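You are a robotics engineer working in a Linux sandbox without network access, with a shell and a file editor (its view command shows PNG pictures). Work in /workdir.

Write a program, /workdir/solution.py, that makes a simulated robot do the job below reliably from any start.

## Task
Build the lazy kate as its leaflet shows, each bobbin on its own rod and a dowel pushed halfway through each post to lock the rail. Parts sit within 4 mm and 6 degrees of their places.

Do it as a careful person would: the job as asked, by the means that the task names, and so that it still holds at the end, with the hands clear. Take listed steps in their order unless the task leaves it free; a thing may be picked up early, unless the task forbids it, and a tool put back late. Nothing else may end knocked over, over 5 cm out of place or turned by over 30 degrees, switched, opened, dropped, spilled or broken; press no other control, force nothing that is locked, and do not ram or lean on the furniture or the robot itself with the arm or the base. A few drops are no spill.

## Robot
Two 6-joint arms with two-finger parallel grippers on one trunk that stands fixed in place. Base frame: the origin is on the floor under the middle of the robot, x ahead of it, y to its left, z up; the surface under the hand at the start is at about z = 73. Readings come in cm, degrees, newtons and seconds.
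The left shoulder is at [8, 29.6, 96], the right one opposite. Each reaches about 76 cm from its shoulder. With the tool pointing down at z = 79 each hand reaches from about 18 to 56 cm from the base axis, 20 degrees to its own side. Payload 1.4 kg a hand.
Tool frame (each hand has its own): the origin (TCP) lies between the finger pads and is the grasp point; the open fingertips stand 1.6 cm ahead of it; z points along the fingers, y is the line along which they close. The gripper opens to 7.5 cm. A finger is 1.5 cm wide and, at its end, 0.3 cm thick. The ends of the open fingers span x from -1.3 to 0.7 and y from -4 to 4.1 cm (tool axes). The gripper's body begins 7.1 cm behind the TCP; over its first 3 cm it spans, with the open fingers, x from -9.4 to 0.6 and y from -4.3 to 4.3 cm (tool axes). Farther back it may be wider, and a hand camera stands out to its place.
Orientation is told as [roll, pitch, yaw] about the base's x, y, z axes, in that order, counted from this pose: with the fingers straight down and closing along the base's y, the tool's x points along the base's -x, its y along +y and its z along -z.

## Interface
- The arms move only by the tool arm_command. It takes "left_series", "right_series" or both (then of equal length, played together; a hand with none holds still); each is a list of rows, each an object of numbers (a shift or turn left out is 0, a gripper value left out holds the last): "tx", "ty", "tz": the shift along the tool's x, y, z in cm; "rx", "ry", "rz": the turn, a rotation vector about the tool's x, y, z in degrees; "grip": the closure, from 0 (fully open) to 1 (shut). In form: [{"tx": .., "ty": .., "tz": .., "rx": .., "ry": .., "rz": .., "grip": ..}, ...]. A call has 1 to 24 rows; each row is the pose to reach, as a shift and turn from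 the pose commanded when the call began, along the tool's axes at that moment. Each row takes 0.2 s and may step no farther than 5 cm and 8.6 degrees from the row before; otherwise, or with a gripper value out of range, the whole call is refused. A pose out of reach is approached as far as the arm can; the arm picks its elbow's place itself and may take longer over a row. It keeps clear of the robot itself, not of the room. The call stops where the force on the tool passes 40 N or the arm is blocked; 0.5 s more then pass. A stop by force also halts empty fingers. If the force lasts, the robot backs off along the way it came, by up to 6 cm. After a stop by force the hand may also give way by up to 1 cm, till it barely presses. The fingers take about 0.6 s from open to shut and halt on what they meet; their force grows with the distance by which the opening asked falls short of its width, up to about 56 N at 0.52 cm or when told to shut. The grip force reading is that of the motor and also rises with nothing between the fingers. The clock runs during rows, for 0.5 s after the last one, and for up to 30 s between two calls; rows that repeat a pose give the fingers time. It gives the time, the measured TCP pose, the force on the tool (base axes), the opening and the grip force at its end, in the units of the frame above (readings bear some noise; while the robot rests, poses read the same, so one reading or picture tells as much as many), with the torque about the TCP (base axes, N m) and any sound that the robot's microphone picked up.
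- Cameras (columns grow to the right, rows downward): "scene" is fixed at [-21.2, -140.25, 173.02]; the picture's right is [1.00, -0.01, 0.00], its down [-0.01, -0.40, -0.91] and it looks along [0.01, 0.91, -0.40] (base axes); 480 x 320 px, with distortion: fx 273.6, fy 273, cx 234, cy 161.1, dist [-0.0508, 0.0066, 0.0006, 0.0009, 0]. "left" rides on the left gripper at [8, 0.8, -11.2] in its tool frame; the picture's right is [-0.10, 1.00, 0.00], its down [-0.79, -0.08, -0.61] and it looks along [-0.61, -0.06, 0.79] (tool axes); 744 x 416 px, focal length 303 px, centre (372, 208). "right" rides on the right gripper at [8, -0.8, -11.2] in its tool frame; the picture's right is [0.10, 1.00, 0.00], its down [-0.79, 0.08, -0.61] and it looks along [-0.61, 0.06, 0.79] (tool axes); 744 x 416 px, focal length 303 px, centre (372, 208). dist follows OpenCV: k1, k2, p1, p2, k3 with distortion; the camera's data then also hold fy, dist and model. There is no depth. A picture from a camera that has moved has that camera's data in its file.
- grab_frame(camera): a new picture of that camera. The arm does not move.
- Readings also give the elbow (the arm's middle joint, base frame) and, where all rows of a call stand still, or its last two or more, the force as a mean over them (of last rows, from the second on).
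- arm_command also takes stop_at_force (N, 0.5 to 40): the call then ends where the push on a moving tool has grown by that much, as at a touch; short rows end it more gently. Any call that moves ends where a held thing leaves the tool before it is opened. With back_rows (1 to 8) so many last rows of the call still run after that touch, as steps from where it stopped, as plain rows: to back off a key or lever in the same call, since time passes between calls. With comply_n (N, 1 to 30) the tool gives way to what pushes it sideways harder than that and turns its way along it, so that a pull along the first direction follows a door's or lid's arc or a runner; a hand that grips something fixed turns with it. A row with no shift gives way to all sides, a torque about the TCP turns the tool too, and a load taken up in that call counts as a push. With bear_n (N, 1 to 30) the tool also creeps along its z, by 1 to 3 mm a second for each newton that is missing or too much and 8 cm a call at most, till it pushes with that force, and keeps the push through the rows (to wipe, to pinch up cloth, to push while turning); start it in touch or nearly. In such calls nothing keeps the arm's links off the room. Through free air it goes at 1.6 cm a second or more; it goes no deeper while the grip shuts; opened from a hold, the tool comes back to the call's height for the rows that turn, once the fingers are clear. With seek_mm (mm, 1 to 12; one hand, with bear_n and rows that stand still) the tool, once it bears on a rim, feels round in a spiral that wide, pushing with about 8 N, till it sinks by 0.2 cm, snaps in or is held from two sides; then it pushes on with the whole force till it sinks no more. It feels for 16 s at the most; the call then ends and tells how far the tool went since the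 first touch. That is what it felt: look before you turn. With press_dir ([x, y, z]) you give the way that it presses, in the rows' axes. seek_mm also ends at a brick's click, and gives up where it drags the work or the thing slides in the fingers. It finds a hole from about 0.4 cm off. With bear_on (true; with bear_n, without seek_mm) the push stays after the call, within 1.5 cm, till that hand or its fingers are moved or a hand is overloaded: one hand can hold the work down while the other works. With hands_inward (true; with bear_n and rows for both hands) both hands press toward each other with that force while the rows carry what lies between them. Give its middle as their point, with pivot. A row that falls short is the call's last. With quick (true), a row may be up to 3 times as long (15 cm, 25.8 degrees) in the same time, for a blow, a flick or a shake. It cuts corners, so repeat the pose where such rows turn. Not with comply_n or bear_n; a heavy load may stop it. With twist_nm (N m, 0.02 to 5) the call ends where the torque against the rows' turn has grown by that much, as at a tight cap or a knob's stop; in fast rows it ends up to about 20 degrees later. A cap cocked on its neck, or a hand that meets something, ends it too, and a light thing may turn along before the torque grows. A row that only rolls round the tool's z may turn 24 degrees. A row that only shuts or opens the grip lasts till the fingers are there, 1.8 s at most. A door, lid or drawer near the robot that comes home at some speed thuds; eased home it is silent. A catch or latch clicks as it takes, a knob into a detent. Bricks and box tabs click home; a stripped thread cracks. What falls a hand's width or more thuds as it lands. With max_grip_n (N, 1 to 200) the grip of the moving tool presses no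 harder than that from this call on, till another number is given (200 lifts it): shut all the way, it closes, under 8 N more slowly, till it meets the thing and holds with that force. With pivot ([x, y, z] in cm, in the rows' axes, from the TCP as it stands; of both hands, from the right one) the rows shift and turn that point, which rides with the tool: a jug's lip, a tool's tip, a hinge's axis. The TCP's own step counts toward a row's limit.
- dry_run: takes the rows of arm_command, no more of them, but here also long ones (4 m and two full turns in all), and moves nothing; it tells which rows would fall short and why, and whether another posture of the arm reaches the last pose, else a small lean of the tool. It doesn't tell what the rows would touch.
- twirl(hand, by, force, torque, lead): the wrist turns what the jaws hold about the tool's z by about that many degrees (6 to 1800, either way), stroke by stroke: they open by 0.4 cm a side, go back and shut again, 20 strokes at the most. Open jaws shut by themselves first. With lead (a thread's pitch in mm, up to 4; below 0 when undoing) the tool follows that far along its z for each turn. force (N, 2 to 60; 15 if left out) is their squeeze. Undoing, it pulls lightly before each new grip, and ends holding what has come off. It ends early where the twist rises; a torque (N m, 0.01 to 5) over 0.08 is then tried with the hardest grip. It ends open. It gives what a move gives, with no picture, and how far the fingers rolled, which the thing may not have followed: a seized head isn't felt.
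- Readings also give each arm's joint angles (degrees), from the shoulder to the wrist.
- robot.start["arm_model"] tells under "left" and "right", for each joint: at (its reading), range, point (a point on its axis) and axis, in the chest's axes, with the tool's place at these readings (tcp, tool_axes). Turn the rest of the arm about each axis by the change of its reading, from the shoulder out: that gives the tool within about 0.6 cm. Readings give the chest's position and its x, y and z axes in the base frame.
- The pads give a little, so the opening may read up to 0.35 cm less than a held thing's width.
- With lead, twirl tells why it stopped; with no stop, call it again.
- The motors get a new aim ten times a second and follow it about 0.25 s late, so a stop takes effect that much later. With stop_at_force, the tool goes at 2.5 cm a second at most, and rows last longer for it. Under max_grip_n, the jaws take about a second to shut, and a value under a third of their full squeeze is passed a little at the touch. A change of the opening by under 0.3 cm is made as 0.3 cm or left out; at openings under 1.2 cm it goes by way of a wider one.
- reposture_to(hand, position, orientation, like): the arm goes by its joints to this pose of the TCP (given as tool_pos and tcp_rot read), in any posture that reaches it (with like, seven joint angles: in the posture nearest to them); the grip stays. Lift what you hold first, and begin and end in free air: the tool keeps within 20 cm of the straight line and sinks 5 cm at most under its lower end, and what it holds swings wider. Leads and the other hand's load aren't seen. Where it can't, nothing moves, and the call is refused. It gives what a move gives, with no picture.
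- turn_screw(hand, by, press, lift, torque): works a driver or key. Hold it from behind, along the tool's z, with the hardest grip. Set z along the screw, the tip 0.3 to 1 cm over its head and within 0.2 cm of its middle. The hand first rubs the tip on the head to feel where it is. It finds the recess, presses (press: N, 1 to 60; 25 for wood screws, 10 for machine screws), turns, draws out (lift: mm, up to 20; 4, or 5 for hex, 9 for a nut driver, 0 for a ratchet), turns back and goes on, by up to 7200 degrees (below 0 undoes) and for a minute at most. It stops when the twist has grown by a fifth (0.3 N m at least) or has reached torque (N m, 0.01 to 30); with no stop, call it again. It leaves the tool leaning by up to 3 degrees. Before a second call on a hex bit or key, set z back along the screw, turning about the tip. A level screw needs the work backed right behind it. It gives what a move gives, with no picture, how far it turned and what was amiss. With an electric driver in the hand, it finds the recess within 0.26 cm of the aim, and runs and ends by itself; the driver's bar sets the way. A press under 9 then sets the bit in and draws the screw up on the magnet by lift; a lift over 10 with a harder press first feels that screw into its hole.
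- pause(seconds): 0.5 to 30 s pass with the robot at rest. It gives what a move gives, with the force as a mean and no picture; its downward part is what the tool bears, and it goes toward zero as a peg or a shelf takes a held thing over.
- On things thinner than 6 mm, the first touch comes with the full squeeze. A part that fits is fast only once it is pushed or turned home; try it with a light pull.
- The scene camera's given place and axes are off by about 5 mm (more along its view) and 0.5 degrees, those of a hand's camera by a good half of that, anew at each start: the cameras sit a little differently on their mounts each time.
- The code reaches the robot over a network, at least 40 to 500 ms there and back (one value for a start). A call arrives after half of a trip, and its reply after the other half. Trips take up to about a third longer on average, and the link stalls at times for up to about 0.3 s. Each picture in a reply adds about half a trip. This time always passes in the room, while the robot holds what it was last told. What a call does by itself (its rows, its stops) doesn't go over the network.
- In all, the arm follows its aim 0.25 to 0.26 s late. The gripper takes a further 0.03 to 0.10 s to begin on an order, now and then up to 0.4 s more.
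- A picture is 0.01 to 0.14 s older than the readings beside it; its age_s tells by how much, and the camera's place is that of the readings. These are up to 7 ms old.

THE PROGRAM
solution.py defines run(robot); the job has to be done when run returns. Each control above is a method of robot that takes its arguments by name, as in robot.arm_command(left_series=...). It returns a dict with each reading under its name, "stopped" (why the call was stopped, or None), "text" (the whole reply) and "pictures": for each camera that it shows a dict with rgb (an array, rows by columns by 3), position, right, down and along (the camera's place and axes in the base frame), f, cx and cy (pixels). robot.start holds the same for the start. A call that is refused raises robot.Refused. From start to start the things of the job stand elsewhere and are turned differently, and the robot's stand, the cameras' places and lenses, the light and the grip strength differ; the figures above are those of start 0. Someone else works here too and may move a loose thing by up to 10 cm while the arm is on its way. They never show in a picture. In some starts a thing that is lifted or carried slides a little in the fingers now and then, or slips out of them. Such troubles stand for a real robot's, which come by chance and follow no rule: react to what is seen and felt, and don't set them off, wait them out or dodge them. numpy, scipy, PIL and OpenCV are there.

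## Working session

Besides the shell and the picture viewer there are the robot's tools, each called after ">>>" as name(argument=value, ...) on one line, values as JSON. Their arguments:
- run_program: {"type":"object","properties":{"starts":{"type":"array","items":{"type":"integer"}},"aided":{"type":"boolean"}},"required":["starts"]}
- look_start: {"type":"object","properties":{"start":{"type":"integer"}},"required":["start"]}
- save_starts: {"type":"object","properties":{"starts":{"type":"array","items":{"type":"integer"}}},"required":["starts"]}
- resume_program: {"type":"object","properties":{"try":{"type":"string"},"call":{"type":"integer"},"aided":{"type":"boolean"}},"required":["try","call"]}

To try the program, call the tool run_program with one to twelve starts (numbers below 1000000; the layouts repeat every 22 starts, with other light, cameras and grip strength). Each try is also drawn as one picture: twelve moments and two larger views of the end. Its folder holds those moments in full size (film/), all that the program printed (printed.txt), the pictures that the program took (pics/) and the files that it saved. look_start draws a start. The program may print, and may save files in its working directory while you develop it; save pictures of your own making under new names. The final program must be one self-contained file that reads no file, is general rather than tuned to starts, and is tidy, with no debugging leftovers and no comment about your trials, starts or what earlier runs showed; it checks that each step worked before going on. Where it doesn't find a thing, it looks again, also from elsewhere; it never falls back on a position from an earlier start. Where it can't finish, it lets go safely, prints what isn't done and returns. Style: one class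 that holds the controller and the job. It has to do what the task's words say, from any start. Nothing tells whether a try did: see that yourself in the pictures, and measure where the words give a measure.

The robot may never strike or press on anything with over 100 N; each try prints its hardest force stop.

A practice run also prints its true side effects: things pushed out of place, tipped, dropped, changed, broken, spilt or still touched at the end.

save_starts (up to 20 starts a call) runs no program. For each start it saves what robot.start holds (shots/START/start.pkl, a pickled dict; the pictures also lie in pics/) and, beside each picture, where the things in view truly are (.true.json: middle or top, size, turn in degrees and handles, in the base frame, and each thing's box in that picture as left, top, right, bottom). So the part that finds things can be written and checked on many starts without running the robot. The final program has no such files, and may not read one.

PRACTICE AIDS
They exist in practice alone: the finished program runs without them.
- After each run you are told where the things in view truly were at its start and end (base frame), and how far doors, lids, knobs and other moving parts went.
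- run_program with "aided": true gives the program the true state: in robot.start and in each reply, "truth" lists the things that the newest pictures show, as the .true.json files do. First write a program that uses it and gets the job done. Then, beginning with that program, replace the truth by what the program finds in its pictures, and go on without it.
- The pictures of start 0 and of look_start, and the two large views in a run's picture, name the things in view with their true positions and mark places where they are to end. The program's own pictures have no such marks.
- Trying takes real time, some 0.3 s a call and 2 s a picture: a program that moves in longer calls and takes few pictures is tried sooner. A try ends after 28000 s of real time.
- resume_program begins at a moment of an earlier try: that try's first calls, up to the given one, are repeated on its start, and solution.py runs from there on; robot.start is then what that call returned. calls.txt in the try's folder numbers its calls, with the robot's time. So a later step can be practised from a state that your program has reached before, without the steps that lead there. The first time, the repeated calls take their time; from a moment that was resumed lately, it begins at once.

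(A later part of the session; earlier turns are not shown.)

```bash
                    for step in steps]
            stopped = self.command(arm, rows, **options)
            if stopped:
                return stopped
            origin = origin @ steps[-1]
        return None

    def slide(self, arm, tool, step=0.6, stir=0.0, **options):
        """Moves the tool in a straight line, or circling round that line by stir."""
        start = arm.tool
        twist = twist_between(start, tool, start[:3, 3])
        count = max(int(np.ceil(max(np.linalg.norm(twist[:3]), np.linalg.norm(twist[3:]) / 2.5) / step)), 22 if stir else 1)
        shifts = stirring(count, stir, unit(twist[:3]))
        tools = [shifted(twisted(start, twist * (k + 1) / count, start[:3, 3]), shifts[k]) for k in range(count)]
        return self.play(arm, joints_for(arm, np.array(tools)), **options)

    def approach(self, arm, tool, way, beyond=0.0, stir=0.0, **options):
        """Backs off and comes up to a pose along a way: the joints' friction then leaves the same error each time."""
        marks = [-1.0, -1.5, -1.4, -1.1, -0.85, -0.6, -0.4, -0.2, 0.0]
        shifts = [way * mark for mark in marks]
        if stir:
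            shifts += [way * 0.2, *(np.linspace(0.4, beyond - 0.15, 30)[:, None] * way + stirring(30, stir, way)), way * beyond]
        else:
            shifts += [way * mark for mark in np.linspace(0, beyond, int(beyond / 0.2) + 1)[1:]]
        return self.play(arm, joints_for(arm, np.array([shifted(tool, shift) for shift in shifts])), rest=0, **options)

    def bear(self, arm, way, force, **options):
        """Pushes along a way with a force."""
        return self.command(arm, [{}] * 6, bear_n=force, press_dir=(way @ arm.tool[:3, :3]).tolist(), **options)

    def set_gap(self, arm, gap, force=200):
        if abs(gap - arm.gap) > 0.2:
            self.command(arm, [{'grip': float(np.clip(1 - gap / FULL_GAP, 0, 1))}], max_grip_n=force)

    def room_for(self, arm, joints, gap, skip=(), load=None):
        """For each posture, the clearance of an arm, and of a load, from the things."""
        things = without(self.scene, [*skip, arm.part]) + self.unknown + [body('trunk', TRUNK, arm.foot)]
        return clearance(arm_balls(arm, joints, gap, load), things)

    def find_route(self, arm, goal, floor):
        """Postures on a free way to a goal that keeps over a floor, by a lazily checked road map. None if there is none."""
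        load, ends, others = load_balls(arm), np.array([arm.joints, goal]), own_balls(self.other(arm))

        def measure(joints):
            balls = arm_balls(arm, joints, arm.gap, load)
            room = np.minimum(self.room_for(arm, joints, arm.gap, load=load), ball_clearance(balls, others) - 2.5)
            return room, lowest(balls), tool_at(arm, joints)[:, :3, 3]

        end_room, end_height, end_places = measure(ends)

        def free(joints):
            room, height, places = measure(joints)
            away = places[:, None] - end_places
            need = (end_room - 0.3 + 0.2 * np.linalg.norm(away, axis=-1)).min(1)
            climb = (end_height - 4 + 0.8 * np.linalg.norm(away[..., :2], axis=-1)).min(1)
            return (room > np.minimum(need, 2.5)) & (height > np.minimum(climb, floor))

        nodes, known = ends, {}
        lifts = np.array([(0, -a, -b, a + b - c, 0, 0) for a, b, c in ((8, 0, 0), (18, 0, 8), (30, -8, 15))])
        raised = (ends[:, None] + lifts).reshape(-1, 6)
        backed = [tool @ pose((0, 0, -back)) for tool in tool_at(arm, ends) for back in (4, 8)]
        risen = [shifted(tool, rise * Z) for tool in tool_at(arm, ends) for rise in (4, 8, 13)]
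        seeds = np.vstack([raised, (raised[:3] + raised[3:]) / 2, joints_for(arm, np.array(backed + risen))])
        for spread in (0, 8, 16, 30):
            extra = np.repeat(seeds, 4, 0) + self.random.normal(0, spread, (4 * len(seeds), 6)) if spread else seeds
            extra = extra[joint_room(arm.linkage, extra) > 4]
            nodes = np.vstack([nodes, extra[free(extra)]]) if len(extra) else nodes
            costs = np.linalg.norm((nodes[:, None] - nodes) * JOINT_LEVERS, axis=-1) + 5
            for (a, b), good in known.items():
                costs[a, b] = costs[b, a] = costs[a, b] if good else np.inf
            for _ in range(80):
                lengths, before = dijkstra(costs, indices=1, return_predecessors=True)
                if not np.isfinite(lengths[0]):
                    break
                path = [0]
                while path[-1] != 1:
                    path.append(before[path[-1]])
                for a, b in zip(path, path[1:]):
                    if (a, b) not in known:
                        known[a, b] = free(np.linspace(nodes[a], nodes[b], int(costs[a, b] / 1.2))).all()
                    if not known[a, b]:
                        costs[a, b] = costs[b, a] = np.inf
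                        break
                else:
                    return nodes[path]
        return None

    def travel(self, arm, tool):
        """Takes the tool to a pose by a free way: over the loose things if it can, and slowly where it is tight."""
        goal = joints_for(arm, tool)
        if np.abs(goal - arm.joints).max() < 0.2:
            return
        route = self.find_route(arm, goal, LOOSE_HEIGHT)
        if route is None:
            if not self.other(arm).part and tool is not arm.home:
                self.park(self.other(arm))
            route = self.find_route(arm, goal, -np.inf)
        if route is None:
            raise RuntimeError(f'there is no free way for the {arm.side} arm')
        postures = []
        for start, end in zip(route, route[1:]):
            fine = np.linspace(start, end, int(np.linalg.norm((end - start) * JOINT_LEVERS) / 0.5) + 2)
            tools = tool_at(arm, fine)
            room = self.room_for(arm, fine[::4], arm.gap, load=load_balls(arm)).repeat(4)[:len(fine) - 1]
            shifts = np.linalg.norm(np.diff(tools[:, :3, 3], axis=0), axis=1)
            turns = np.degrees(np.linalg.norm(np.diff(tools[:, :3, :3], axis=0), axis=(1, 2)) / np.sqrt(2))
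            rows = np.r_[0, np.cumsum(np.maximum(shifts, turns / 1.8) / np.clip(0.8 + 0.55 * room, 1.0, 3.6))]
            marks = np.linspace(0, rows[-1], int(rows[-1]) + 2)[1:]
            postures += [start + (end - start) * share for share in np.interp(marks, rows, np.linspace(0, 1, len(rows)))]
        stopped = self.play(arm, postures, rest=2)
        if stopped or np.linalg.norm(arm.tool[:3, 3] - tool[:3, 3]) > 2.5:
            raise RuntimeError(f'the {arm.side} arm did not arrive: {stopped}')

    def park(self, arm):
        side = 1 if arm is self.left else -1
        arm.home = arm.foot @ pose((28, 34 * side, 102), tool_axes(15, -10 * side))
        if np.linalg.norm(arm.tool[:3, 3] - arm.home[:3, 3]) > 2:
            self.travel(arm, arm.home)

    def make_way(self, arm, tools, gap):
        """Parks the other arm if it stands near some poses of this one."""
        balls = arm_balls(arm, joints_for(arm, np.array(tools)), gap, load_balls(arm))
        if ball_clearance(balls, own_balls(self.other(arm))).min() < 5:
            self.park(self.other(arm))

EOF
cat >> src/e_errors.py <<'EOF'
def grips_width(arm, width):
    """Whether the fingers' gap fits a thing of that width."""
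    return width - 0.5 < arm.gap < width + 0.35


def load_balls(arm):
    """Balls that fill the held part, in the tool's frame. None for an empty hand."""
    return place_balls(arm.hold, shape_balls(arm.part.solids)) if arm.part else None


def arm_balls(arm, joints, gap, load=None):
    """Balls that cover an arm, and a load, in each of some true postures."""
    tools, points, _ = forward(arm.linkage, joints)
    tools = arm.foot @ tools @ arm.bend
    groups = [place_balls(tools, hand_balls(gap)), link_balls(carry(arm.foot, points))]
    return np.concatenate(groups if load is None else groups + [place_balls(tools, load)], -2)


def own_balls(arm):
    return arm_balls(arm, arm.joints, arm.gap, load_balls(arm))


EOF
python - <<'EOF'
p='/workdir/src/d_arm.py'; s=open(p).read()
s=s.replace('''def hide_balls(''','''def lowest(balls):
    return (balls[..., 2] - balls[..., 3]).min(-1)


def stirring(count, radius, way):
    """Shifts that circle round a way, out to a radius and back to the middle."""
    steps = np.arange(count)
    radii = radius * np.minimum(np.minimum(0.4 + 1.2 * steps / count, 1), (count - 1 - steps) / 3)
    first = unit(cross(way, Y if abs(way[1]) < 0.7 else X))
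    angles = np.radians(45 * steps)[:, None]
    return radii[:, None] * (np.cos(angles) * first + np.sin(angles) * cross(way, first))


def hide_balls(''')
open(p,'w').write(s)
p='/workdir/src/b_model.py'; s=open(p).read()
s=s.replace("KIT_GUESS = (44, 3, 73.9)\n","KIT_GUESS = (44, 3, 73.9)\nLOOSE_HEIGHT = 11.0\n")
open(p,'w').write(s)
p='/workdir/src/e_errors.py'; s=open(p).read()
s=s.replace("width=0.0,","width=0.0, home=None,")
open(p,'w').write(s)
EOF
cat > src/g_see.py <<'EOF'
    # ------------------------------------------------------------ looking

    def snap(self, arm):
        """A picture from a hand's camera, with the fingers and the other arm masked."""
        view = make_view(self.robot.grab_frame(camera=arm.side)['pictures'][arm.side])
        follow(arm, view.frame @ inverse(arm.read_camera))
        view.arm, view.frame = arm, arm.tool @ arm.camera
        hide_fingers(view, arm.tool, arm.gap)
        other = self.other(arm)
        hide_balls(view, arm_balls(other, other.joints, other.gap))
        return view

    def look(self, arm):
        """Takes a picture and corrects the arm's errors by the base and the stands in it."""
        view = self.snap(arm)
        self.anchor(arm, view)
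        return view

    def anchor(self, arm, view):
        guess = view.frame = arm.tool @ arm.camera
        slopes = error_slopes(arm, guess[:3, 3])
        prior = 3 * slopes @ arm.spread @ slopes.T + spread_of(0.1, 0.3)
        search = np.clip(8 * np.sqrt(prior[3:, 3:].trace()), 8, 45)
        fit = fit_camera(view, [self.board, self.base], self.scene, prior, search)
        anchored = fit.share > 0.6 and fit.share * fit.count > 30
        twist = twist_between(guess, view.frame, guess[:3, 3])
        self.note('anchor', arm.side, round(fit.share, 2), fit.count, twist)
        if anchored:
            absorb(arm, slopes, twist, prior, fit.spread)
        else:
            view.frame = guess
        return anchored

    def vantage(self, arm, points, distances, merit=None, skip=(), blockers=None, avoid=None):
        """A free tool pose from which the camera shows some points well, and if it can the base too. None if there is none.

        merit rates the lines of sight; things in skip are seen through; blockers are balls that hide the points,
        and avoid those that the arm keeps away from; both are the other arm if left out.
        """
        points = np.atleast_2d(points).astype(float)
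        target = points.mean(0)
        axes = np.array([tool_axes(tilt, heading) for tilt in (-10, 5, 20, 35, 50, 65) for heading in range(-120, 121, 15)])
        spots = np.array([carry(arm.camera, unit(np.array([side, -0.3, 1])) * distance)
                          for side in (-0.45, 0, 0.45) for distance in distances])
        tools = np.tile(np.eye(4), (len(axes) * len(spots), 1, 1))
        tools[:, :3, :3] = axes.repeat(len(spots), 0)
        tools[:, :3, 3] = target - (spots @ axes.transpose(0, 2, 1)).reshape(-1, 3)
        tools = np.concatenate([arm.tool[None], tools])
        joints = joints_for(arm, tools)
        slack = joint_room(arm.linkage, joints)
        tools, joints, slack = tools[slack > 6], joints[slack > 6], slack[slack > 6]
        cameras = tools @ arm.camera
        eyes = cameras[:, :3, 3]

        def framed(places):
            local = (places - eyes[:, None]) @ cameras[:, :3, :3]
            across, down = np.abs(local[..., 0]) / local[..., 2], local[..., 1] / local[..., 2]
            between = across < (arm.gap / 2 - 0.9) / 14
            return (local[..., 2] > 0) & (across < 1.1) & (down > -0.63) & ((down < -0.17) | between & (down < 0.25))

        seen = framed(points)
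        blockers = own_balls(self.other(arm)) if blockers is None else blockers
        avoid = blockers if avoid is None else avoid
        for k, point in enumerate(points):
            rays, lengths = unit(eyes - point), np.linalg.norm(eyes - point, axis=1)
            along = np.clip(rays @ (blockers[:, :3] - point).T, 0, lengths[:, None])
            beside = np.linalg.norm(blockers[:, :3] - point, axis=1) ** 2 + along * (along - 2 * rays @ (blockers[:, :3] - point).T)
            seen[:, k] &= np.all(beside > (blockers[:, 3] + 0.3) ** 2, axis=1)
            seen[:, k] &= cast(without(self.scene, skip), point, rays)[0] > lengths
        corners = np.array([(x, y, BASE_TOP) for x in (-5.6, 5.6) for y in (-15.5, -5, 5, 15.5)])
        score = (10 * seen.mean(1) + 3 * np.sqrt(framed(corners).mean(1)) + np.minimum(slack, 15) / 15
                 - np.linalg.norm(eyes - target, axis=1) / 8 - np.linalg.norm((joints - arm.joints) * JOINT_LEVERS, axis=1) / 60)
        if merit:
            score += merit(unit(target - eyes))
        for batch in np.array_split(np.argsort(-score), len(score) // 40 + 1):
            balls = arm_balls(arm, joints[batch], arm.gap)
            good = (self.room_for(arm, joints[batch], arm.gap) > 2.5) & (ball_clearance(balls, avoid) > 5.5)
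            good &= seen[batch].any(1) & (lowest(balls) > LOOSE_HEIGHT + 1)
            if good.any():
                return tools[batch[np.argmax(good)]]
        return None

    def view_of(self, points, distances, shun=(), skip=()):
        """A view of some points by the nearer free hand that can show them, along none of some lines of sight."""
        def novelty(rays):
            return -sum(4 * np.exp(-(np.linalg.norm(rays - ray, axis=1) / 0.35) ** 2) for ray in shun) - 2 * rays[:, 2]

        target = np.mean(points, 0)
        arms = sorted(self.arms, key=lambda arm: np.linalg.norm(carry(arm.foot, arm.linkage.foot) - target))
        for arm in arms[::-1] if len(shun) % 3 == 2 else arms:
            tool = None if arm.part else self.vantage(arm, points, distances, novelty, skip)
            if tool is not None:
                self.travel(arm, tool)
                return self.look(arm)
        return None

    def find_kit(self):
        """Finds where each camera sits on its hand and where the kit lies."""
        for arm in self.arms:
            self.set_gap(arm, FULL_GAP)
        for arm, side in zip(self.arms, (1, -1)):
            self.travel(arm, pose((-17, 24 * side, 27), tool_axes(5, -25 * side)))
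        for arm, side in zip(self.arms, (1, -1)):
            for x, y, z, tilt, heading in ((-17, 24, 27, 5, -25), (-20, 20, 31, 12, -10), (-14, 28, 30, 0, -45)):
                self.travel(arm, pose((x, y * side, z), tool_axes(tilt, heading * side)))
                if self.find_base(arm):
                    break
            else:
                raise RuntimeError(f'the {arm.side} camera did not find the base')
        self.unknown = []

    def find_base(self, arm):
        view = self.snap(arm)
        mount = fit_mount([view, make_view(self.robot.start['pictures'][arm.side])], [arm.gap] * 2, arm.read_camera)
        arm.camera = arm.camera if mount is None else mount
        self.note('mount', arm.side, mount is not None, twist_between(arm.read_camera, arm.camera, arm.camera[:3, 3]))
        guess = view.frame = arm.tool @ arm.camera
        hide_fingers(view, arm.tool, arm.gap)
        best = (0.5, None)
        for shift in sorted(((x, y, 0) for x in range(-12, 13, 4) for y in range(-24, 25, 4)), key=np.linalg.norm):
            view.frame = shifted(guess, shift)
            fit = fit_camera(view, [self.board, self.base], self.scene, spread_of(3, 3), 25)
            best = max(best, (fit.share * (fit.count > 150), view.frame), key=lambda pair: pair[0])
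            if best[0] > 0.68:
                break
        self.note('kit', best[0], shift)
        if best[1] is None:
            return False
        shift = BASE_TOP * Z - carry(guess @ inverse(best[1]), BASE_TOP * Z)
        for each in self.arms if arm is self.left else [arm]:
            each.foot = shifted(each.foot, shift * (1, 1, 0))
            locate(each)
        return self.anchor(arm, view)

    def fit_resting(self, part, views, frame, rest, spread):
        slopes = error_slopes(views[0].arm, carry(frame, part.middle))
        prior = spread + 0.3 * slopes @ views[0].arm.spread @ slopes.T + spread_of(0.005, 0.02)
        return fit_body(views, part, self.scene, frame, rest, prior)

    def sight(self, part, views, spread=None):
        """Corrects the pose of a part that no hand holds. Tells whether it is there, or None if the views can't tell.

        With a spread, it is first looked for that far around.
        """
        frame = None if spread is None else scan_body(views, part, self.scene, carry(part.frame, part.middle), spread)
        fit = self.fit_resting(part, views, part.frame if frame is None else frame, part.rest,
                               part.spread if spread is None else part.spread + 0.25 * spread)
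        there = verdict(part, fit)
        self.note('sight', part.name, there, round(fit.share, 2), fit.count, twist_between(part.rest, fit.frame, carry(part.rest, part.middle)), 'scan' if frame is not None else '')
        if there:
            part.frame = fit.frame
        return there

    def sight_held(self, arm, view):
        """Corrects the pose of the part in a hand by that hand's own view or by the other's."""
        part = arm.part
        guess, centre = part.frame, carry(part.frame, part.middle)
        slopes = error_slopes(arm, centre, float(view.arm is not arm), 1.0)
        prior = 2 * slopes @ arm.spread @ slopes.T + spread_of(0.03, 0.1)
        fit = fit_body([view], part, self.scene, guess, guess, prior)
        there = verdict(part, fit)
        self.note('held', 'own' if view.arm is arm else 'witness', part.name, there, round(fit.share, 2), fit.count, twist_between(guess, fit.frame, centre))
        if there:
            absorb(arm, slopes, twist_between(guess, fit.frame, centre), prior, fit.spread)
        return there

    def track_held(self, arm, views):
        """Finds how the part lies in the fingers now; it may have slid since it was last seen."""
        arm.spread[HOLD, HOLD] += spread_of((0.04, 0, 0.04), (0, 0.4, 0))
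        to_kit = np.kron(np.eye(2), arm.tool[:3, :3])
        for shift, angle in ((0.6, 6), (1.0, 20), (2.0, 12), (0.6, 40)):
            frame = scan_body(views, arm.part, self.scene, arm.tool[:3, 3], to_kit @ hold_spread(shift, angle) @ to_kit.T)
            before = arm.hold, arm.spread.copy()
            if frame is not None:
                self.note('SLID', twist_between(arm.hold, inverse(arm.tool) @ frame, np.zeros(3)))
                set_hold(arm, frame, 0.3, 3)
            verdicts = [self.sight_held(arm, view) for view in views]
            if True in verdicts:
                return True
            arm.hold, arm.spread = before
            locate(arm)
        return False

    def detect(self, part, view):
        """Looks for a missing part anywhere in a view. Gives the best fit, if one is good."""
        if is_entered(SimpleNamespace(**{**vars(part), 'frame': part.frame})) and self.sight_seated(part, [view]):
            return
        guesses = guess_poses(view, part, self.scene, [self.board, self.base, self.table])[:4]
        fits = [(self.fit_resting(part, [view], frame, frame, LYING), frame) for frame in guesses]
        self.note('detect', part.name, [(round(fit.share, 2), fit.count, carry(fit.frame, part.middle)) for fit, _ in fits])
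        fits = [(fit, frame) for fit, frame in fits if verdict(part, fit)]
        if fits:
            fit, rest = max(fits, key=lambda pair: pair[0].count * (pair[0].share - 0.45))
            part.frame, part.rest, part.spread, part.found, part.loose = fit.frame, rest, LYING, True, True

    def search(self):
        """Looks over the table, from ever new places, until each missing part is found and has been seen whole."""
        spots = np.array([(x, y, 1.0) for x in range(-22, 23, 4) for y in range(-62, 47, 4)])
        lines = [[] for _ in spots]
        for _ in range(30):
            if not self.missing:
                return
            last = carry(self.missing[0].frame, self.missing[0].middle)
            cost = np.linalg.norm((spots - last)[:, :2], axis=1) + 35 * np.array([len(seen) for seen in lines])
            first = int(np.argmin(cost))
            near = (np.linalg.norm(spots - spots[first], axis=1) < 14) & (cost < cost[first] + 20)
            view = self.view_of(spots[near], (30, 37, 44), lines[first])
            lines[first].append(-Z if view is None else unit(spots[first] - view.frame[:3, 3]))
            if view is None:
                continue
            for k in np.flatnonzero(shows(view, spots, self.scene)):
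                if k != first:
                    lines[k].append(unit(spots[k] - view.frame[:3, 3]))
            candidates = self.missing
            for part in candidates:
                self.detect(part, view)
            for part in candidates:
                if part.found and not shows(view, extremes(part), without(self.scene, [part])).all():
                    closer = self.view_of(extremes(part), (24, 30, 37), skip=[part])
                    if closer is not None:
                        part.found = False
                        self.detect(part, closer)
        raise RuntimeError(f'the {self.missing[0].name} was not found')

EOF
cat > src/h_grasp.py <<'EOF'
    # ------------------------------------------------------------ gripping

    def rate_grips(self, arm, part, grips, frame, path, play, margin=0.2):
        """Scores of grips, by the part's twins, with the part at a pose and shifted along a path."""
        tools = (frame @ part.twins @ grips.poses[:, None]).reshape(-1, 4, 4)
        gaps = np.minimum(grips.widths + play, FULL_GAP).repeat(len(part.twins))
        stations = [tools, tools @ pose((0, 0, -2.5)), tools @ pose((0, 0, -5))] + [pose(shift) @ tools for shift in path]
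        alive, score = np.arange(len(tools)), np.zeros(len(tools))
        slack = np.full(len(tools), 25.0)
        for station in stations:
            joints = joints_for(arm, station[alive])
            slack[alive] = np.minimum(slack[alive], joint_room(arm.linkage, joints))
            score[alive] -= np.abs(joints[:, 4]) / 60 / len(stations)
            alive = alive[slack[alive] > 2 + 15 * margin]
        for station in stations:
            if len(alive):
                joints = joints_for(arm, station[alive])
                room = self.room_for(arm, joints, gaps[alive], [part])
                score[alive] += np.minimum(room, 1.5) * 2 / len(stations)
                alive = alive[room > margin]
        result = np.full(len(tools), -np.inf)
        result[alive] = (score + slack / 12)[alive]
        return result.reshape(len(grips.poses), -1)

    def choices(self, part):
        """For each arm the grips that it may use on a part: only the present one while the part is held."""
        for arm in self.arms:
            if arm.part is part:
                return [(arm, SimpleNamespace(poses=inverse(arm.hold)[None], widths=np.array([arm.width]), merits=np.zeros(1)))]
        return [(arm, part.grips) for arm in self.arms]

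    def rate_start(self, arm, part, grips):
        if arm.part is part:
            return np.where(np.arange(len(part.twins)) == 0, 0.0, -np.inf)[None]
        path = [] if is_entered(part) else [part.lift * Z]
        return self.rate_grips(arm, part, grips, part.frame, path, TAKING_PLAY) + grips.merits[:, None]

    def rate_seat(self, arm, part, grips):
        """Scores of grips, by drops and twins, for sliding a part onto its seat."""
        way, top = part.seat[:3, 2], misfit(part).height if is_entered(part) else part.depth + 2
        return np.array([self.rate_grips(arm, part, grips, aim_for(part, drop), [way * (top - drop) * share for share in (0.3, 1)],
                                         LEAVING_PLAY, 0.0 if arm.part else 0.2) - 0.4 * drop for drop in part.drops])

    def plan_direct(self, part):
        """The best way to bring a part to its seat in one grip, or None."""
        plans = []
        for arm, grips in self.choices(part):
            starts, seats = self.rate_start(arm, part, grips), self.rate_seat(arm, part, grips)
            if is_entered(part):
                alike = [np.argmax(np.trace((inverse(part.frame @ twin) @ part.seat @ part.twins)[:, :3, :3], axis1=1, axis2=2))
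                         for twin in part.twins]
                nearer = np.array(part.drops) < max(misfit(part).height - 1.0, part.drops[0] + 0.01)
                total = starts + seats[:, :, alike] + np.where(nearer | bool(arm.part), 0, -np.inf)[:, None, None]
                drop, kind, first = np.unravel_index(np.argmax(total), total.shape)
                last = alike[first]
            else:
                total = starts.max(1)[:, None] + seats
                drop, kind, last = np.unravel_index(np.argmax(total), total.shape)
                first = np.argmax(starts[kind])
            plans.append(SimpleNamespace(score=total.max(), arm=arm, grip=part.twins[first] @ grips.poses[kind],
                                         width=grips.widths[kind], twin=part.twins[last] @ inverse(part.twins[first]),
                                         drop=part.drops[drop], stop=None))
        best = max(plans, key=lambda plan: plan.score)
        return best if np.isfinite(best.score) else None

    def free_stops(self, part):
        """Poses in which a part could be set down on the mat, clear of everything."""
        balls, things = shape_balls(part.solids), without(self.scene, [part])
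        raised = [body('', BOARD[1:])] + without(things, [self.board, self.table])
        level = [frame for frame in resting_poses(part, 30) if np.abs(frame[2, :3]).max() > 0.999]
        stops = np.array([shifted(frame, (x, y, 0)) for x in (-15, -9, 0, 10, 16) for y in range(-36, 37, 6) for frame in level])
        return stops[clearance(place_balls(stops, balls), raised) > 2.5]

    def plan_detour(self, part, aimless=False):
        """The best way to set a part down so that it can be taken anew; aimless, to set it down anywhere."""
        stops = self.free_stops(part)
        stops = stops[self.random.permutation(len(stops))[:40]]
        starts = [(arm, grips, self.rate_start(arm, part, grips)) for arm, grips in self.choices(part)]
        seats = [self.rate_seat(arm, part, part.grips).max((0, 2)) + part.grips.merits for arm in self.arms]
        plans = []
        for stop in stops:
            scores = {arm.side: self.rate_grips(arm, part, part.grips, stop, [3 * Z], TAKING_PLAY) for arm in self.arms}
            onward = max((scores[arm.side].max(1) + seat).max() for arm, seat in zip(self.arms, seats))
            onward = 0.0 if aimless else max(onward, -30.0)
            for arm, grips, start in starts:
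                placing = self.rate_grips(arm, part, grips, stop, [3 * Z], LEAVING_PLAY, 0.0) if arm.part else scores[arm.side]
                total = start.max(1)[:, None] + placing
                kind, last = np.unravel_index(np.argmax(total), total.shape)
                first = np.argmax(start[kind])
                steady = -3 * (part.round and abs(stop[2, 2]) < 0.5)
                plans.append(SimpleNamespace(score=total.max() + onward + steady, arm=arm, width=grips.widths[kind],
                                             grip=part.twins[first] @ grips.poses[kind],
                                             stop=stop @ part.twins[last] @ inverse(part.twins[first])))
        best = max(plans, key=lambda plan: plan.score, default=None)
        if best is None or not np.isfinite(best.score):
            raise RuntimeError(f'no hand can get at the {part.name}')
        return best

    def still_there(self, part, view):
        """Checks a part, and the loose ones around it, against a view. Tells whether all are about where they were."""
        before = part.frame
        around = [other for other in self.parts if other.found and other.loose and other is not part]
        for thing in [part] + around:
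            if self.sight(thing, [view], SHIFTED) is False:
                thing.found = False
        change = twist_between(before, part.frame, carry(before, part.middle))
        return not self.missing and np.linalg.norm(change[:3]) < 1.0

    def take(self, part, plan):
        """Grips a part, and lifts it unless it is on its way in. Tells whether that worked."""
        arm, gap, entered = plan.arm, min(plan.width + TAKING_PLAY, FULL_GAP), is_entered(part)

        def short_by(distance):
            return part.frame @ plan.grip @ pose((0, 0, -distance))

        self.make_way(arm, [short_by(6), short_by(0), shifted(short_by(0), 5 * Z)], gap)
        self.set_gap(arm, min(gap, arm.gap))
        self.travel(arm, short_by(5.5))
        self.set_gap(arm, gap)
        if not self.still_there(part, self.look(arm)):
            return False
        self.slide(arm, short_by(2.5), 1.0)
        if self.still_there(part, self.look(arm)):
            self.slide(arm, short_by(0), stop_at_force=15)
            miss = carry(inverse(arm.tool), short_by(0)[:3, 3])
            self.note('miss', miss)
            if 0.25 < np.hypot(miss[0], miss[2]) < 1:
                self.slide(arm, short_by(0), stop_at_force=15)
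            self.set_gap(arm, 0, part.force)
            if grips_width(arm, plan.width):
                arm.part, arm.width = part, plan.width
                set_hold(arm, pinched(arm.tool, part.frame, plan.grip), 0.15, 2.0)
                if not entered:
                    self.slide(arm, shifted(arm.tool, part.lift * Z))
                self.track_held(arm, [self.look(arm)])
                return True
            self.note('GRIP FAILED', arm.gap, plan.width)
            self.set_gap(arm, gap)
        self.slide(arm, arm.tool @ pose((0, 0, -4)), 0.8)
        return False

    def let_go(self, arm):
        arm.part = None
        self.set_gap(arm, arm.gap + LEAVING_PLAY)
        self.slide(arm, arm.tool @ pose((0, 0, -5)), 0.8)

    def set_down(self, part, plan):
        """Lays the held part on the mat."""
        arm = plan.arm
        self.make_way(arm, [plan.stop @ inverse(arm.hold)], arm.gap)
        self.travel(arm, shifted(plan.stop, 3 * Z) @ inverse(arm.hold))
        self.track_held(arm, [self.look(arm)])
        self.slide(arm, shifted(plan.stop, -0.1 * Z) @ inverse(arm.hold), 0.3, stop_at_force=8)
        self.let_go(arm)
        part.frame = part.rest = shifted(plan.stop, (part.frame - plan.stop)[:3, 3] * (1, 1, 0))
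        part.spread, part.loose = LYING, True
        self.still_there(part, self.look(arm))

    def fetch(self, part):
        """Gets a part into a hand in a grip that can seat it. Gives the plan for that."""
        for _ in range(12):
            self.search()
            plan = self.plan_direct(part) or self.plan_detour(part)
            self.note('PLAN', part.name, plan.arm.side, round(plan.score, 1), 'grip', plan.grip[:3, 3], 'toolz', (part.frame @ plan.grip)[:3, 2], 'drop', getattr(plan, 'drop', None), 'stop', None if plan.stop is None else plan.stop[:3, 2:].T)
            if plan.arm.part is not part:
                if not self.take(part, plan) or plan.stop is None:
                    continue
            if plan.stop is None:
                return plan
            self.set_down(part, plan)
        raise RuntimeError(f'the {part.name} could not be picked up')

EOF
cat > src/i_job.py <<'EOF'
    # ------------------------------------------------------------ joining

    def watch(self, arm, part, tools):
        """Puts the other hand's camera where it sees the joint from the side while this arm goes through some poses."""
        witness, joints = self.other(arm), joints_for(arm, np.array(tools))
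        mouths = meeting_points(part, part.depth)
        points = [mouth + part.seat[:3, 2] * rise for mouth in mouths for rise in (0.1, 1, 3)]
        own = unit((mouths.mean(0) - (tools[0] @ arm.camera)[:3, 3]) * (1, 1, 0))
        tool = self.vantage(witness, points, (22, 26, 31, 36), lambda rays: 3 * np.linalg.norm(cross(rays, own), axis=1),
                            [part], arm_balls(arm, joints, arm.gap + 1).reshape(-1, 4),
                            arm_balls(arm, joints, arm.gap + 1, load_balls(arm)).reshape(-1, 4))
        if tool is not None:
            self.travel(witness, tool)

    def observe(self, arm):
        """Updates the held part and its hosts by both cameras."""
        views = [self.look(arm), self.look(self.other(arm))]
        self.track_held(arm, views)
        for host in arm.part.hosts:
            if not self.sight(host, views):
                self.sight(host, views, wobble(host.middle, 0.1, (3, 3, 0.5)))
        self.note('OFF', vars(misfit(arm.part)), self.truth(arm.part))

    def enter(self, arm, part, aim):
        """Lines the held part up with its hosts and starts it in."""
        way = -part.seat[:3, 2]
        for attempt in range(7):
            for gap in (0.35, 0.35, 0.35) if attempt else (1.2, 0.35, 0.35, 0.35):
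                self.approach(arm, aim(part.depth + gap), way, stop_at_force=15)
                self.observe(arm)
                error = cross(aim(part.depth + gap)[:3, 3] - arm.tool[:3, 3], way)
                self.note('ERR', error)
                if gap < 1 and np.linalg.norm(error) < 0.13:
                    break
            stir = 0.2 if part.name == 'dowel' or attempt > 1 else 0.0
            self.approach(arm, aim(part.depth), way, 1.0, stir, stop_at_force=12)
            self.observe(arm)
            if not is_entered(part) and part.hosts[0] is self.base:
                self.bear(arm, way, 12, seek_mm=4)
                self.observe(arm)
            if is_entered(part):
                return
        self.slide(arm, aim(part.depth + 2))
        raise RuntimeError(f'the {part.name} does not go in')

    def push_home(self, arm, part, aim, drop):
        """Slides the held part on to where it is let go."""
        way = -part.seat[:3, 2]
        bottoms = drop == 0 and way[2] < -0.5
        for attempt in range(5):
            if bottoms and attempt % 2:
                self.bear(arm, way, 6 + 7 * attempt)
            else:
                self.slide(arm, aim(drop - 0.15 * bottoms), 0.6 if part.depth > 5 else 0.3, 0.2 * (attempt > 1), stop_at_force=12)
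            self.observe(arm)
            short = misfit(part).height - drop
            if short < (0.5 if drop else 0.17) and (short > -0.17 or drop or bottoms):
                return

    def sight_seated(self, part, views):
        """Looks for a part on its seat, or where it was let go near it."""
        for frame in (part.frame, aim_for(part, 0)):
            trial = SimpleNamespace(**{**vars(part), 'frame': frame})
            part.frame = part.rest = frame
            part.spread = wobble(part.seat[:3, :3] @ part.middle, 0.1, 1.5)
            if self.sight(part, views, spread_of(0.25, 2)):
                part.found = True
                return True
        return False

    def confirm(self, part, views):
        """Finds out where a part that was let go has come to rest, from elsewhere if the views at hand don't show it."""
        shun = []
        for _ in range(3):
            if views[0] is not None and self.sight_seated(part, views):
                for host in part.hosts:
                    self.sight(host, views)
                self.note('CONFIRM', part.name, vars(misfit(part)), self.truth(part))
                return is_home(part)
            shun += [unit(part.seat[:3, 3] - view.frame[:3, 3]) for view in views if view is not None]
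            views = [self.view_of(extremes(part), (22, 27, 33), shun, [part])]
        part.found = False
        return False

    def join(self, part, plan):
        """Puts the held part on its seat, or as near as this grip allows, and lets go. Tells whether it is home."""
        arm = plan.arm

        def aim(height):
            return aim_for(part, height) @ plan.twin @ inverse(arm.hold)

        top = misfit(part).height if is_entered(part) else part.depth + 2.5
        tools = [aim(height) for height in np.linspace(top, plan.drop, 4)]
        self.make_way(arm, tools, arm.gap + 1)
        if not is_entered(part):
            self.travel(arm, tools[0])
        self.watch(arm, part, tools + [tools[-1] @ pose((0, 0, -5))])
        if not is_entered(part):
            self.enter(arm, part, aim)
        self.push_home(arm, part, aim, plan.drop)
        self.let_go(arm)
        part.loose = False
        if plan.drop and part.seat[2, 2] > 0.5:
            part.frame = aim_for(part, 0) @ plan.twin
        return self.confirm(part, [self.look(arm), self.look(self.other(arm))])

    # ------------------------------------------------------------ the job

    def install(self, part):
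        trouble = RuntimeError(f'the {part.name} does not sit right')
        for _ in range(8):
            try:
                self.search()
                held = any(arm.part is part for arm in self.arms)
                if (not held and is_home(part)) or self.join(part, self.fetch(part)):
                    part.seated, part.rest = True, aim_for(part, 0) @ inverse(aim_for(part, 0)) @ part.frame
                    return
            except RuntimeError as error:
                trouble = error
                self.note('TROUBLE', error)
        raise trouble

    def leave(self):
        """Sets down what is still held and takes both hands away."""
        for arm in self.arms:
            try:
                if arm.part and is_entered(arm.part):
                    self.let_go(arm)
                elif arm.part:
                    self.set_down(arm.part, self.plan_detour(arm.part, aimless=True))
            except RuntimeError as error:
                print(f'Could not set the part down: {error}.')
        for arm in sorted(self.arms, key=lambda arm: -arm.tool[2, 3]):
            try:
                self.park(arm)
            except RuntimeError as error:
                print(f'Could not park: {error}.')

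    def build(self):
        try:
            if self.unknown:
                self.find_kit()
            for part in self.parts:
                if not part.seated:
                    self.note('STEP', part.name, self.save(part))
                    self.install(part)
            print('The lazy kate is built.')
        except RuntimeError as error:
            print(f'Stopped because {error}. Not fitted:', ', '.join(part.name for part in self.parts if not part.seated))
        self.leave()


EOF
python - <<'EOF'
p='/workdir/src/e_parts.py'; s=open(p).read()
s=s.replace("""lift=lift, drops=drops, grips=np.array([grip[0] for grip in grips]),
                widths=np.array([grip[1] for grip in grips]), merits=np.array([grip[2] for grip in grips]))""","""lift=lift, drops=drops, grips=SimpleNamespace(poses=poses, widths=widths, merits=merits))""")
s=s.replace("""    return dict(solids=solids, colour""","""    poses, widths, merits = map(np.array, zip(*grips))
    return dict(solids=solids, colour""")
s=s.replace("LYING = spread_of((1, 1, 0.2), (2, 2, 10))\n","LYING = spread_of((1, 1, 0.2), (2, 2, 10))\nSHIFTED = spread_of((0.5, 0.5, 0.1), (1, 1, 3))\n")
s=s.replace('''def corners_of(''','''def pinched(tool, frame, grip):
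    """The pose of a part, meant to be held by a grip, once the closing fingers have centred it."""
    hold = inverse(tool) @ frame
    off = twist_between(inverse(grip), hold, np.zeros(3))
    return tool @ twisted(inverse(grip), off * (1, 0, 1, 0, 1, 0), np.zeros(3))


def verdict(part, fit):
    """Whether a fit shows a part to be there; None where too little of it is in view. Steel mirrors what is near it."""
    if fit.count < 16:
        return None
    return bool(fit.share > (0.35 if part.colour == 'steel' else 0.52))


def extremes(part):
    """Points at a part's middle and near its ends."""
    solid = max(part.solids, key=lambda solid: solid.half.prod())
    reach = np.array([0, solid.half[1], part.length / 2]) - 0.2
    return carry(part.frame, part.middle + np.array([(0, 0, 0), (0, 1, 1), (0, -1, 1), (0, 1, -1), (0, -1, -1)]) * reach)


def shows(view, points, scene):
    """Which points a view shows from near enough, with nothing before them."""
    eye = view.frame[:3, 3]
    (pixels, depth), distance = project(view, points), np.linalg.norm(points - eye, axis=1)
    return in_sight(view, pixels, 6) & (depth > 0) & (distance < 52) & (cast(scene, eye, unit(points - eye))[0] > distance - 1)


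def corners_of(''')
open(p,'w').write(s)
EOF
cat > dbg.py <<'EOF'
import pickle, time, traceback, os, zlib
np.set_printoptions(precision=2, suppress=True, linewidth=250, legacy='1.25')
class Rec:
    def __init__(s, robot): s.r=robot; s.start=robot.start; s.Refused=robot.Refused; s.n=0; s.truth=robot.start.get('truth'); s.pics=0; s.states=[]; s.t=0
    def __getattr__(s, name):
        f=getattr(s.r,name)
        def g(**kw):
            rep=f(**kw); s.n+=1; s.t=rep.get('time',s.t)
            if name=='grab_frame': s.pics+=1
            if rep.get('truth'): s.truth=rep['truth']
            return rep
        return g
OUT=open('notes.txt','w')
def _fmt(a):
    if isinstance(a,dict): return ' '.join(f'{k}={v:.2f}' for k,v in a.items())
    return a
def _note(self,*a): print(f'[{self.robot.n}]',*map(_fmt,a),file=OUT,flush=True)
def _trace(self,arm,rows,options,r):
    s=arm.side
    extra=[l for l in r['text'].split('\n') if l.strip() and not any(l.startswith(k) for k in ('time','left_','right_','chest','truth','  ','left joints','right joints'))]
    self.note(f"t={r['time']} {s} n={len(rows)} {({a:b for a,b in options.items() if a!='press_dir'} or '')} tool={arm.tool[:3,3]} F={r[s+'_wrist_force']} gap={arm.gap}",*(['STOP',r['stopped']] if r['stopped'] else []), ' | '.join(extra)[:400])
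def _truth(self,part):
    T=self.robot.truth
    if not T: return ''
    T=T['things'] if isinstance(T,dict) else T
    c=inverse(self.left.foot)[:3,3]; K=np.array([41.5 if c[0]<44 else 46.5,round((c[1]-3)/5)*5+3,73.9])
    key={'rod':'steel','post':'post','rail':'top rail','peg':'tension peg'}.get(part.name,part.name.split()[0]+(' plying' if 'bobbin' in part.name else ''))
    m=carry(part.frame,part.middle); L=[(np.array(t['centre'])-K,t['tilt']) for t in T if key in t['name'] and not (part.name=='rail' and 0)]
    if not L: return 'est %s'%m
    p,tl=min(L,key=lambda e:np.linalg.norm(e[0]-m)); return f'est {m} true {p} tilt {tl}'
def _save(self,part):
    r=self.robot; self.robot=None; name=f'ck_{r.n}.pkl'
    pickle.dump(dict(vars(self)),open(name,'wb')); self.robot=r; return f'{name} t={r.t} cpu={time.process_time():.0f}'
_look=LazyKate.look
def _look2(self,arm):
    v=_look(self,arm); r=self.robot
    if hasattr(r,'states'): r.states.append(dict(n=r.n,pic=r.pics,side=arm.side,frame=v.frame,hidden=zlib.compress(np.packbits(v.hidden).tobytes()),parts=[(p.frame,p.found) for p in self.parts],base=self.base.frame,tool=arm.tool,gap=arm.gap))
    return v
LazyKate.note=_note; LazyKate.trace=_trace; LazyKate.truth=_truth; LazyKate.save=_save; LazyKate.look=_look2
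def restore(robot,path):
    k=LazyKate.__new__(LazyKate); vars(k).update(pickle.load(open(path,'rb'))); k.robot=robot
    fresh=[p for s in list_steps(k.base) for p in s]
    for p,f in zip(k.parts,fresh): vars(p).update(KINDS[p.name]); p.seat=f.seat; [setattr(p,a,b) for a,b in vars(f).items() if not hasattr(p,a)]
    return k
def main(robot): LazyKate(robot).build()
def run(robot):
    rec=Rec(robot); t0=time.time(); c0=time.process_time()
    try: main(rec)
    except Exception: traceback.print_exc(file=OUT); print(traceback.format_exc()[-900:])
    pickle.dump(rec.states,open('states.pkl','wb'))
    print('calls',rec.n,'real',round(time.time()-t0),'cpu',round(time.process_time()-c0))
EOF
python mk.py && python -c "
import time;t=time.time()
exec(open('/workdir/off.py').read()); print(time.time()-t)
for n,k in KINDS.items(): print(n,k['colour'],len(k['grips'].poses),len(k['twins']),k['length'])"
```

```text
0.695054292678833
post walnut 70 2 16.2
rod steel 35 48 15.0
washer leather 12 48 0.5
rail pine 34 4 1.2
dowel cherry 20 48 6.4
guide maple 56 2 7.675
peg black 22 24 4.7
red bobbin red 6 48 10.0
yellow bobbin yellow 6 48 10.0
blue bobbin blue 6 48 10.0
```

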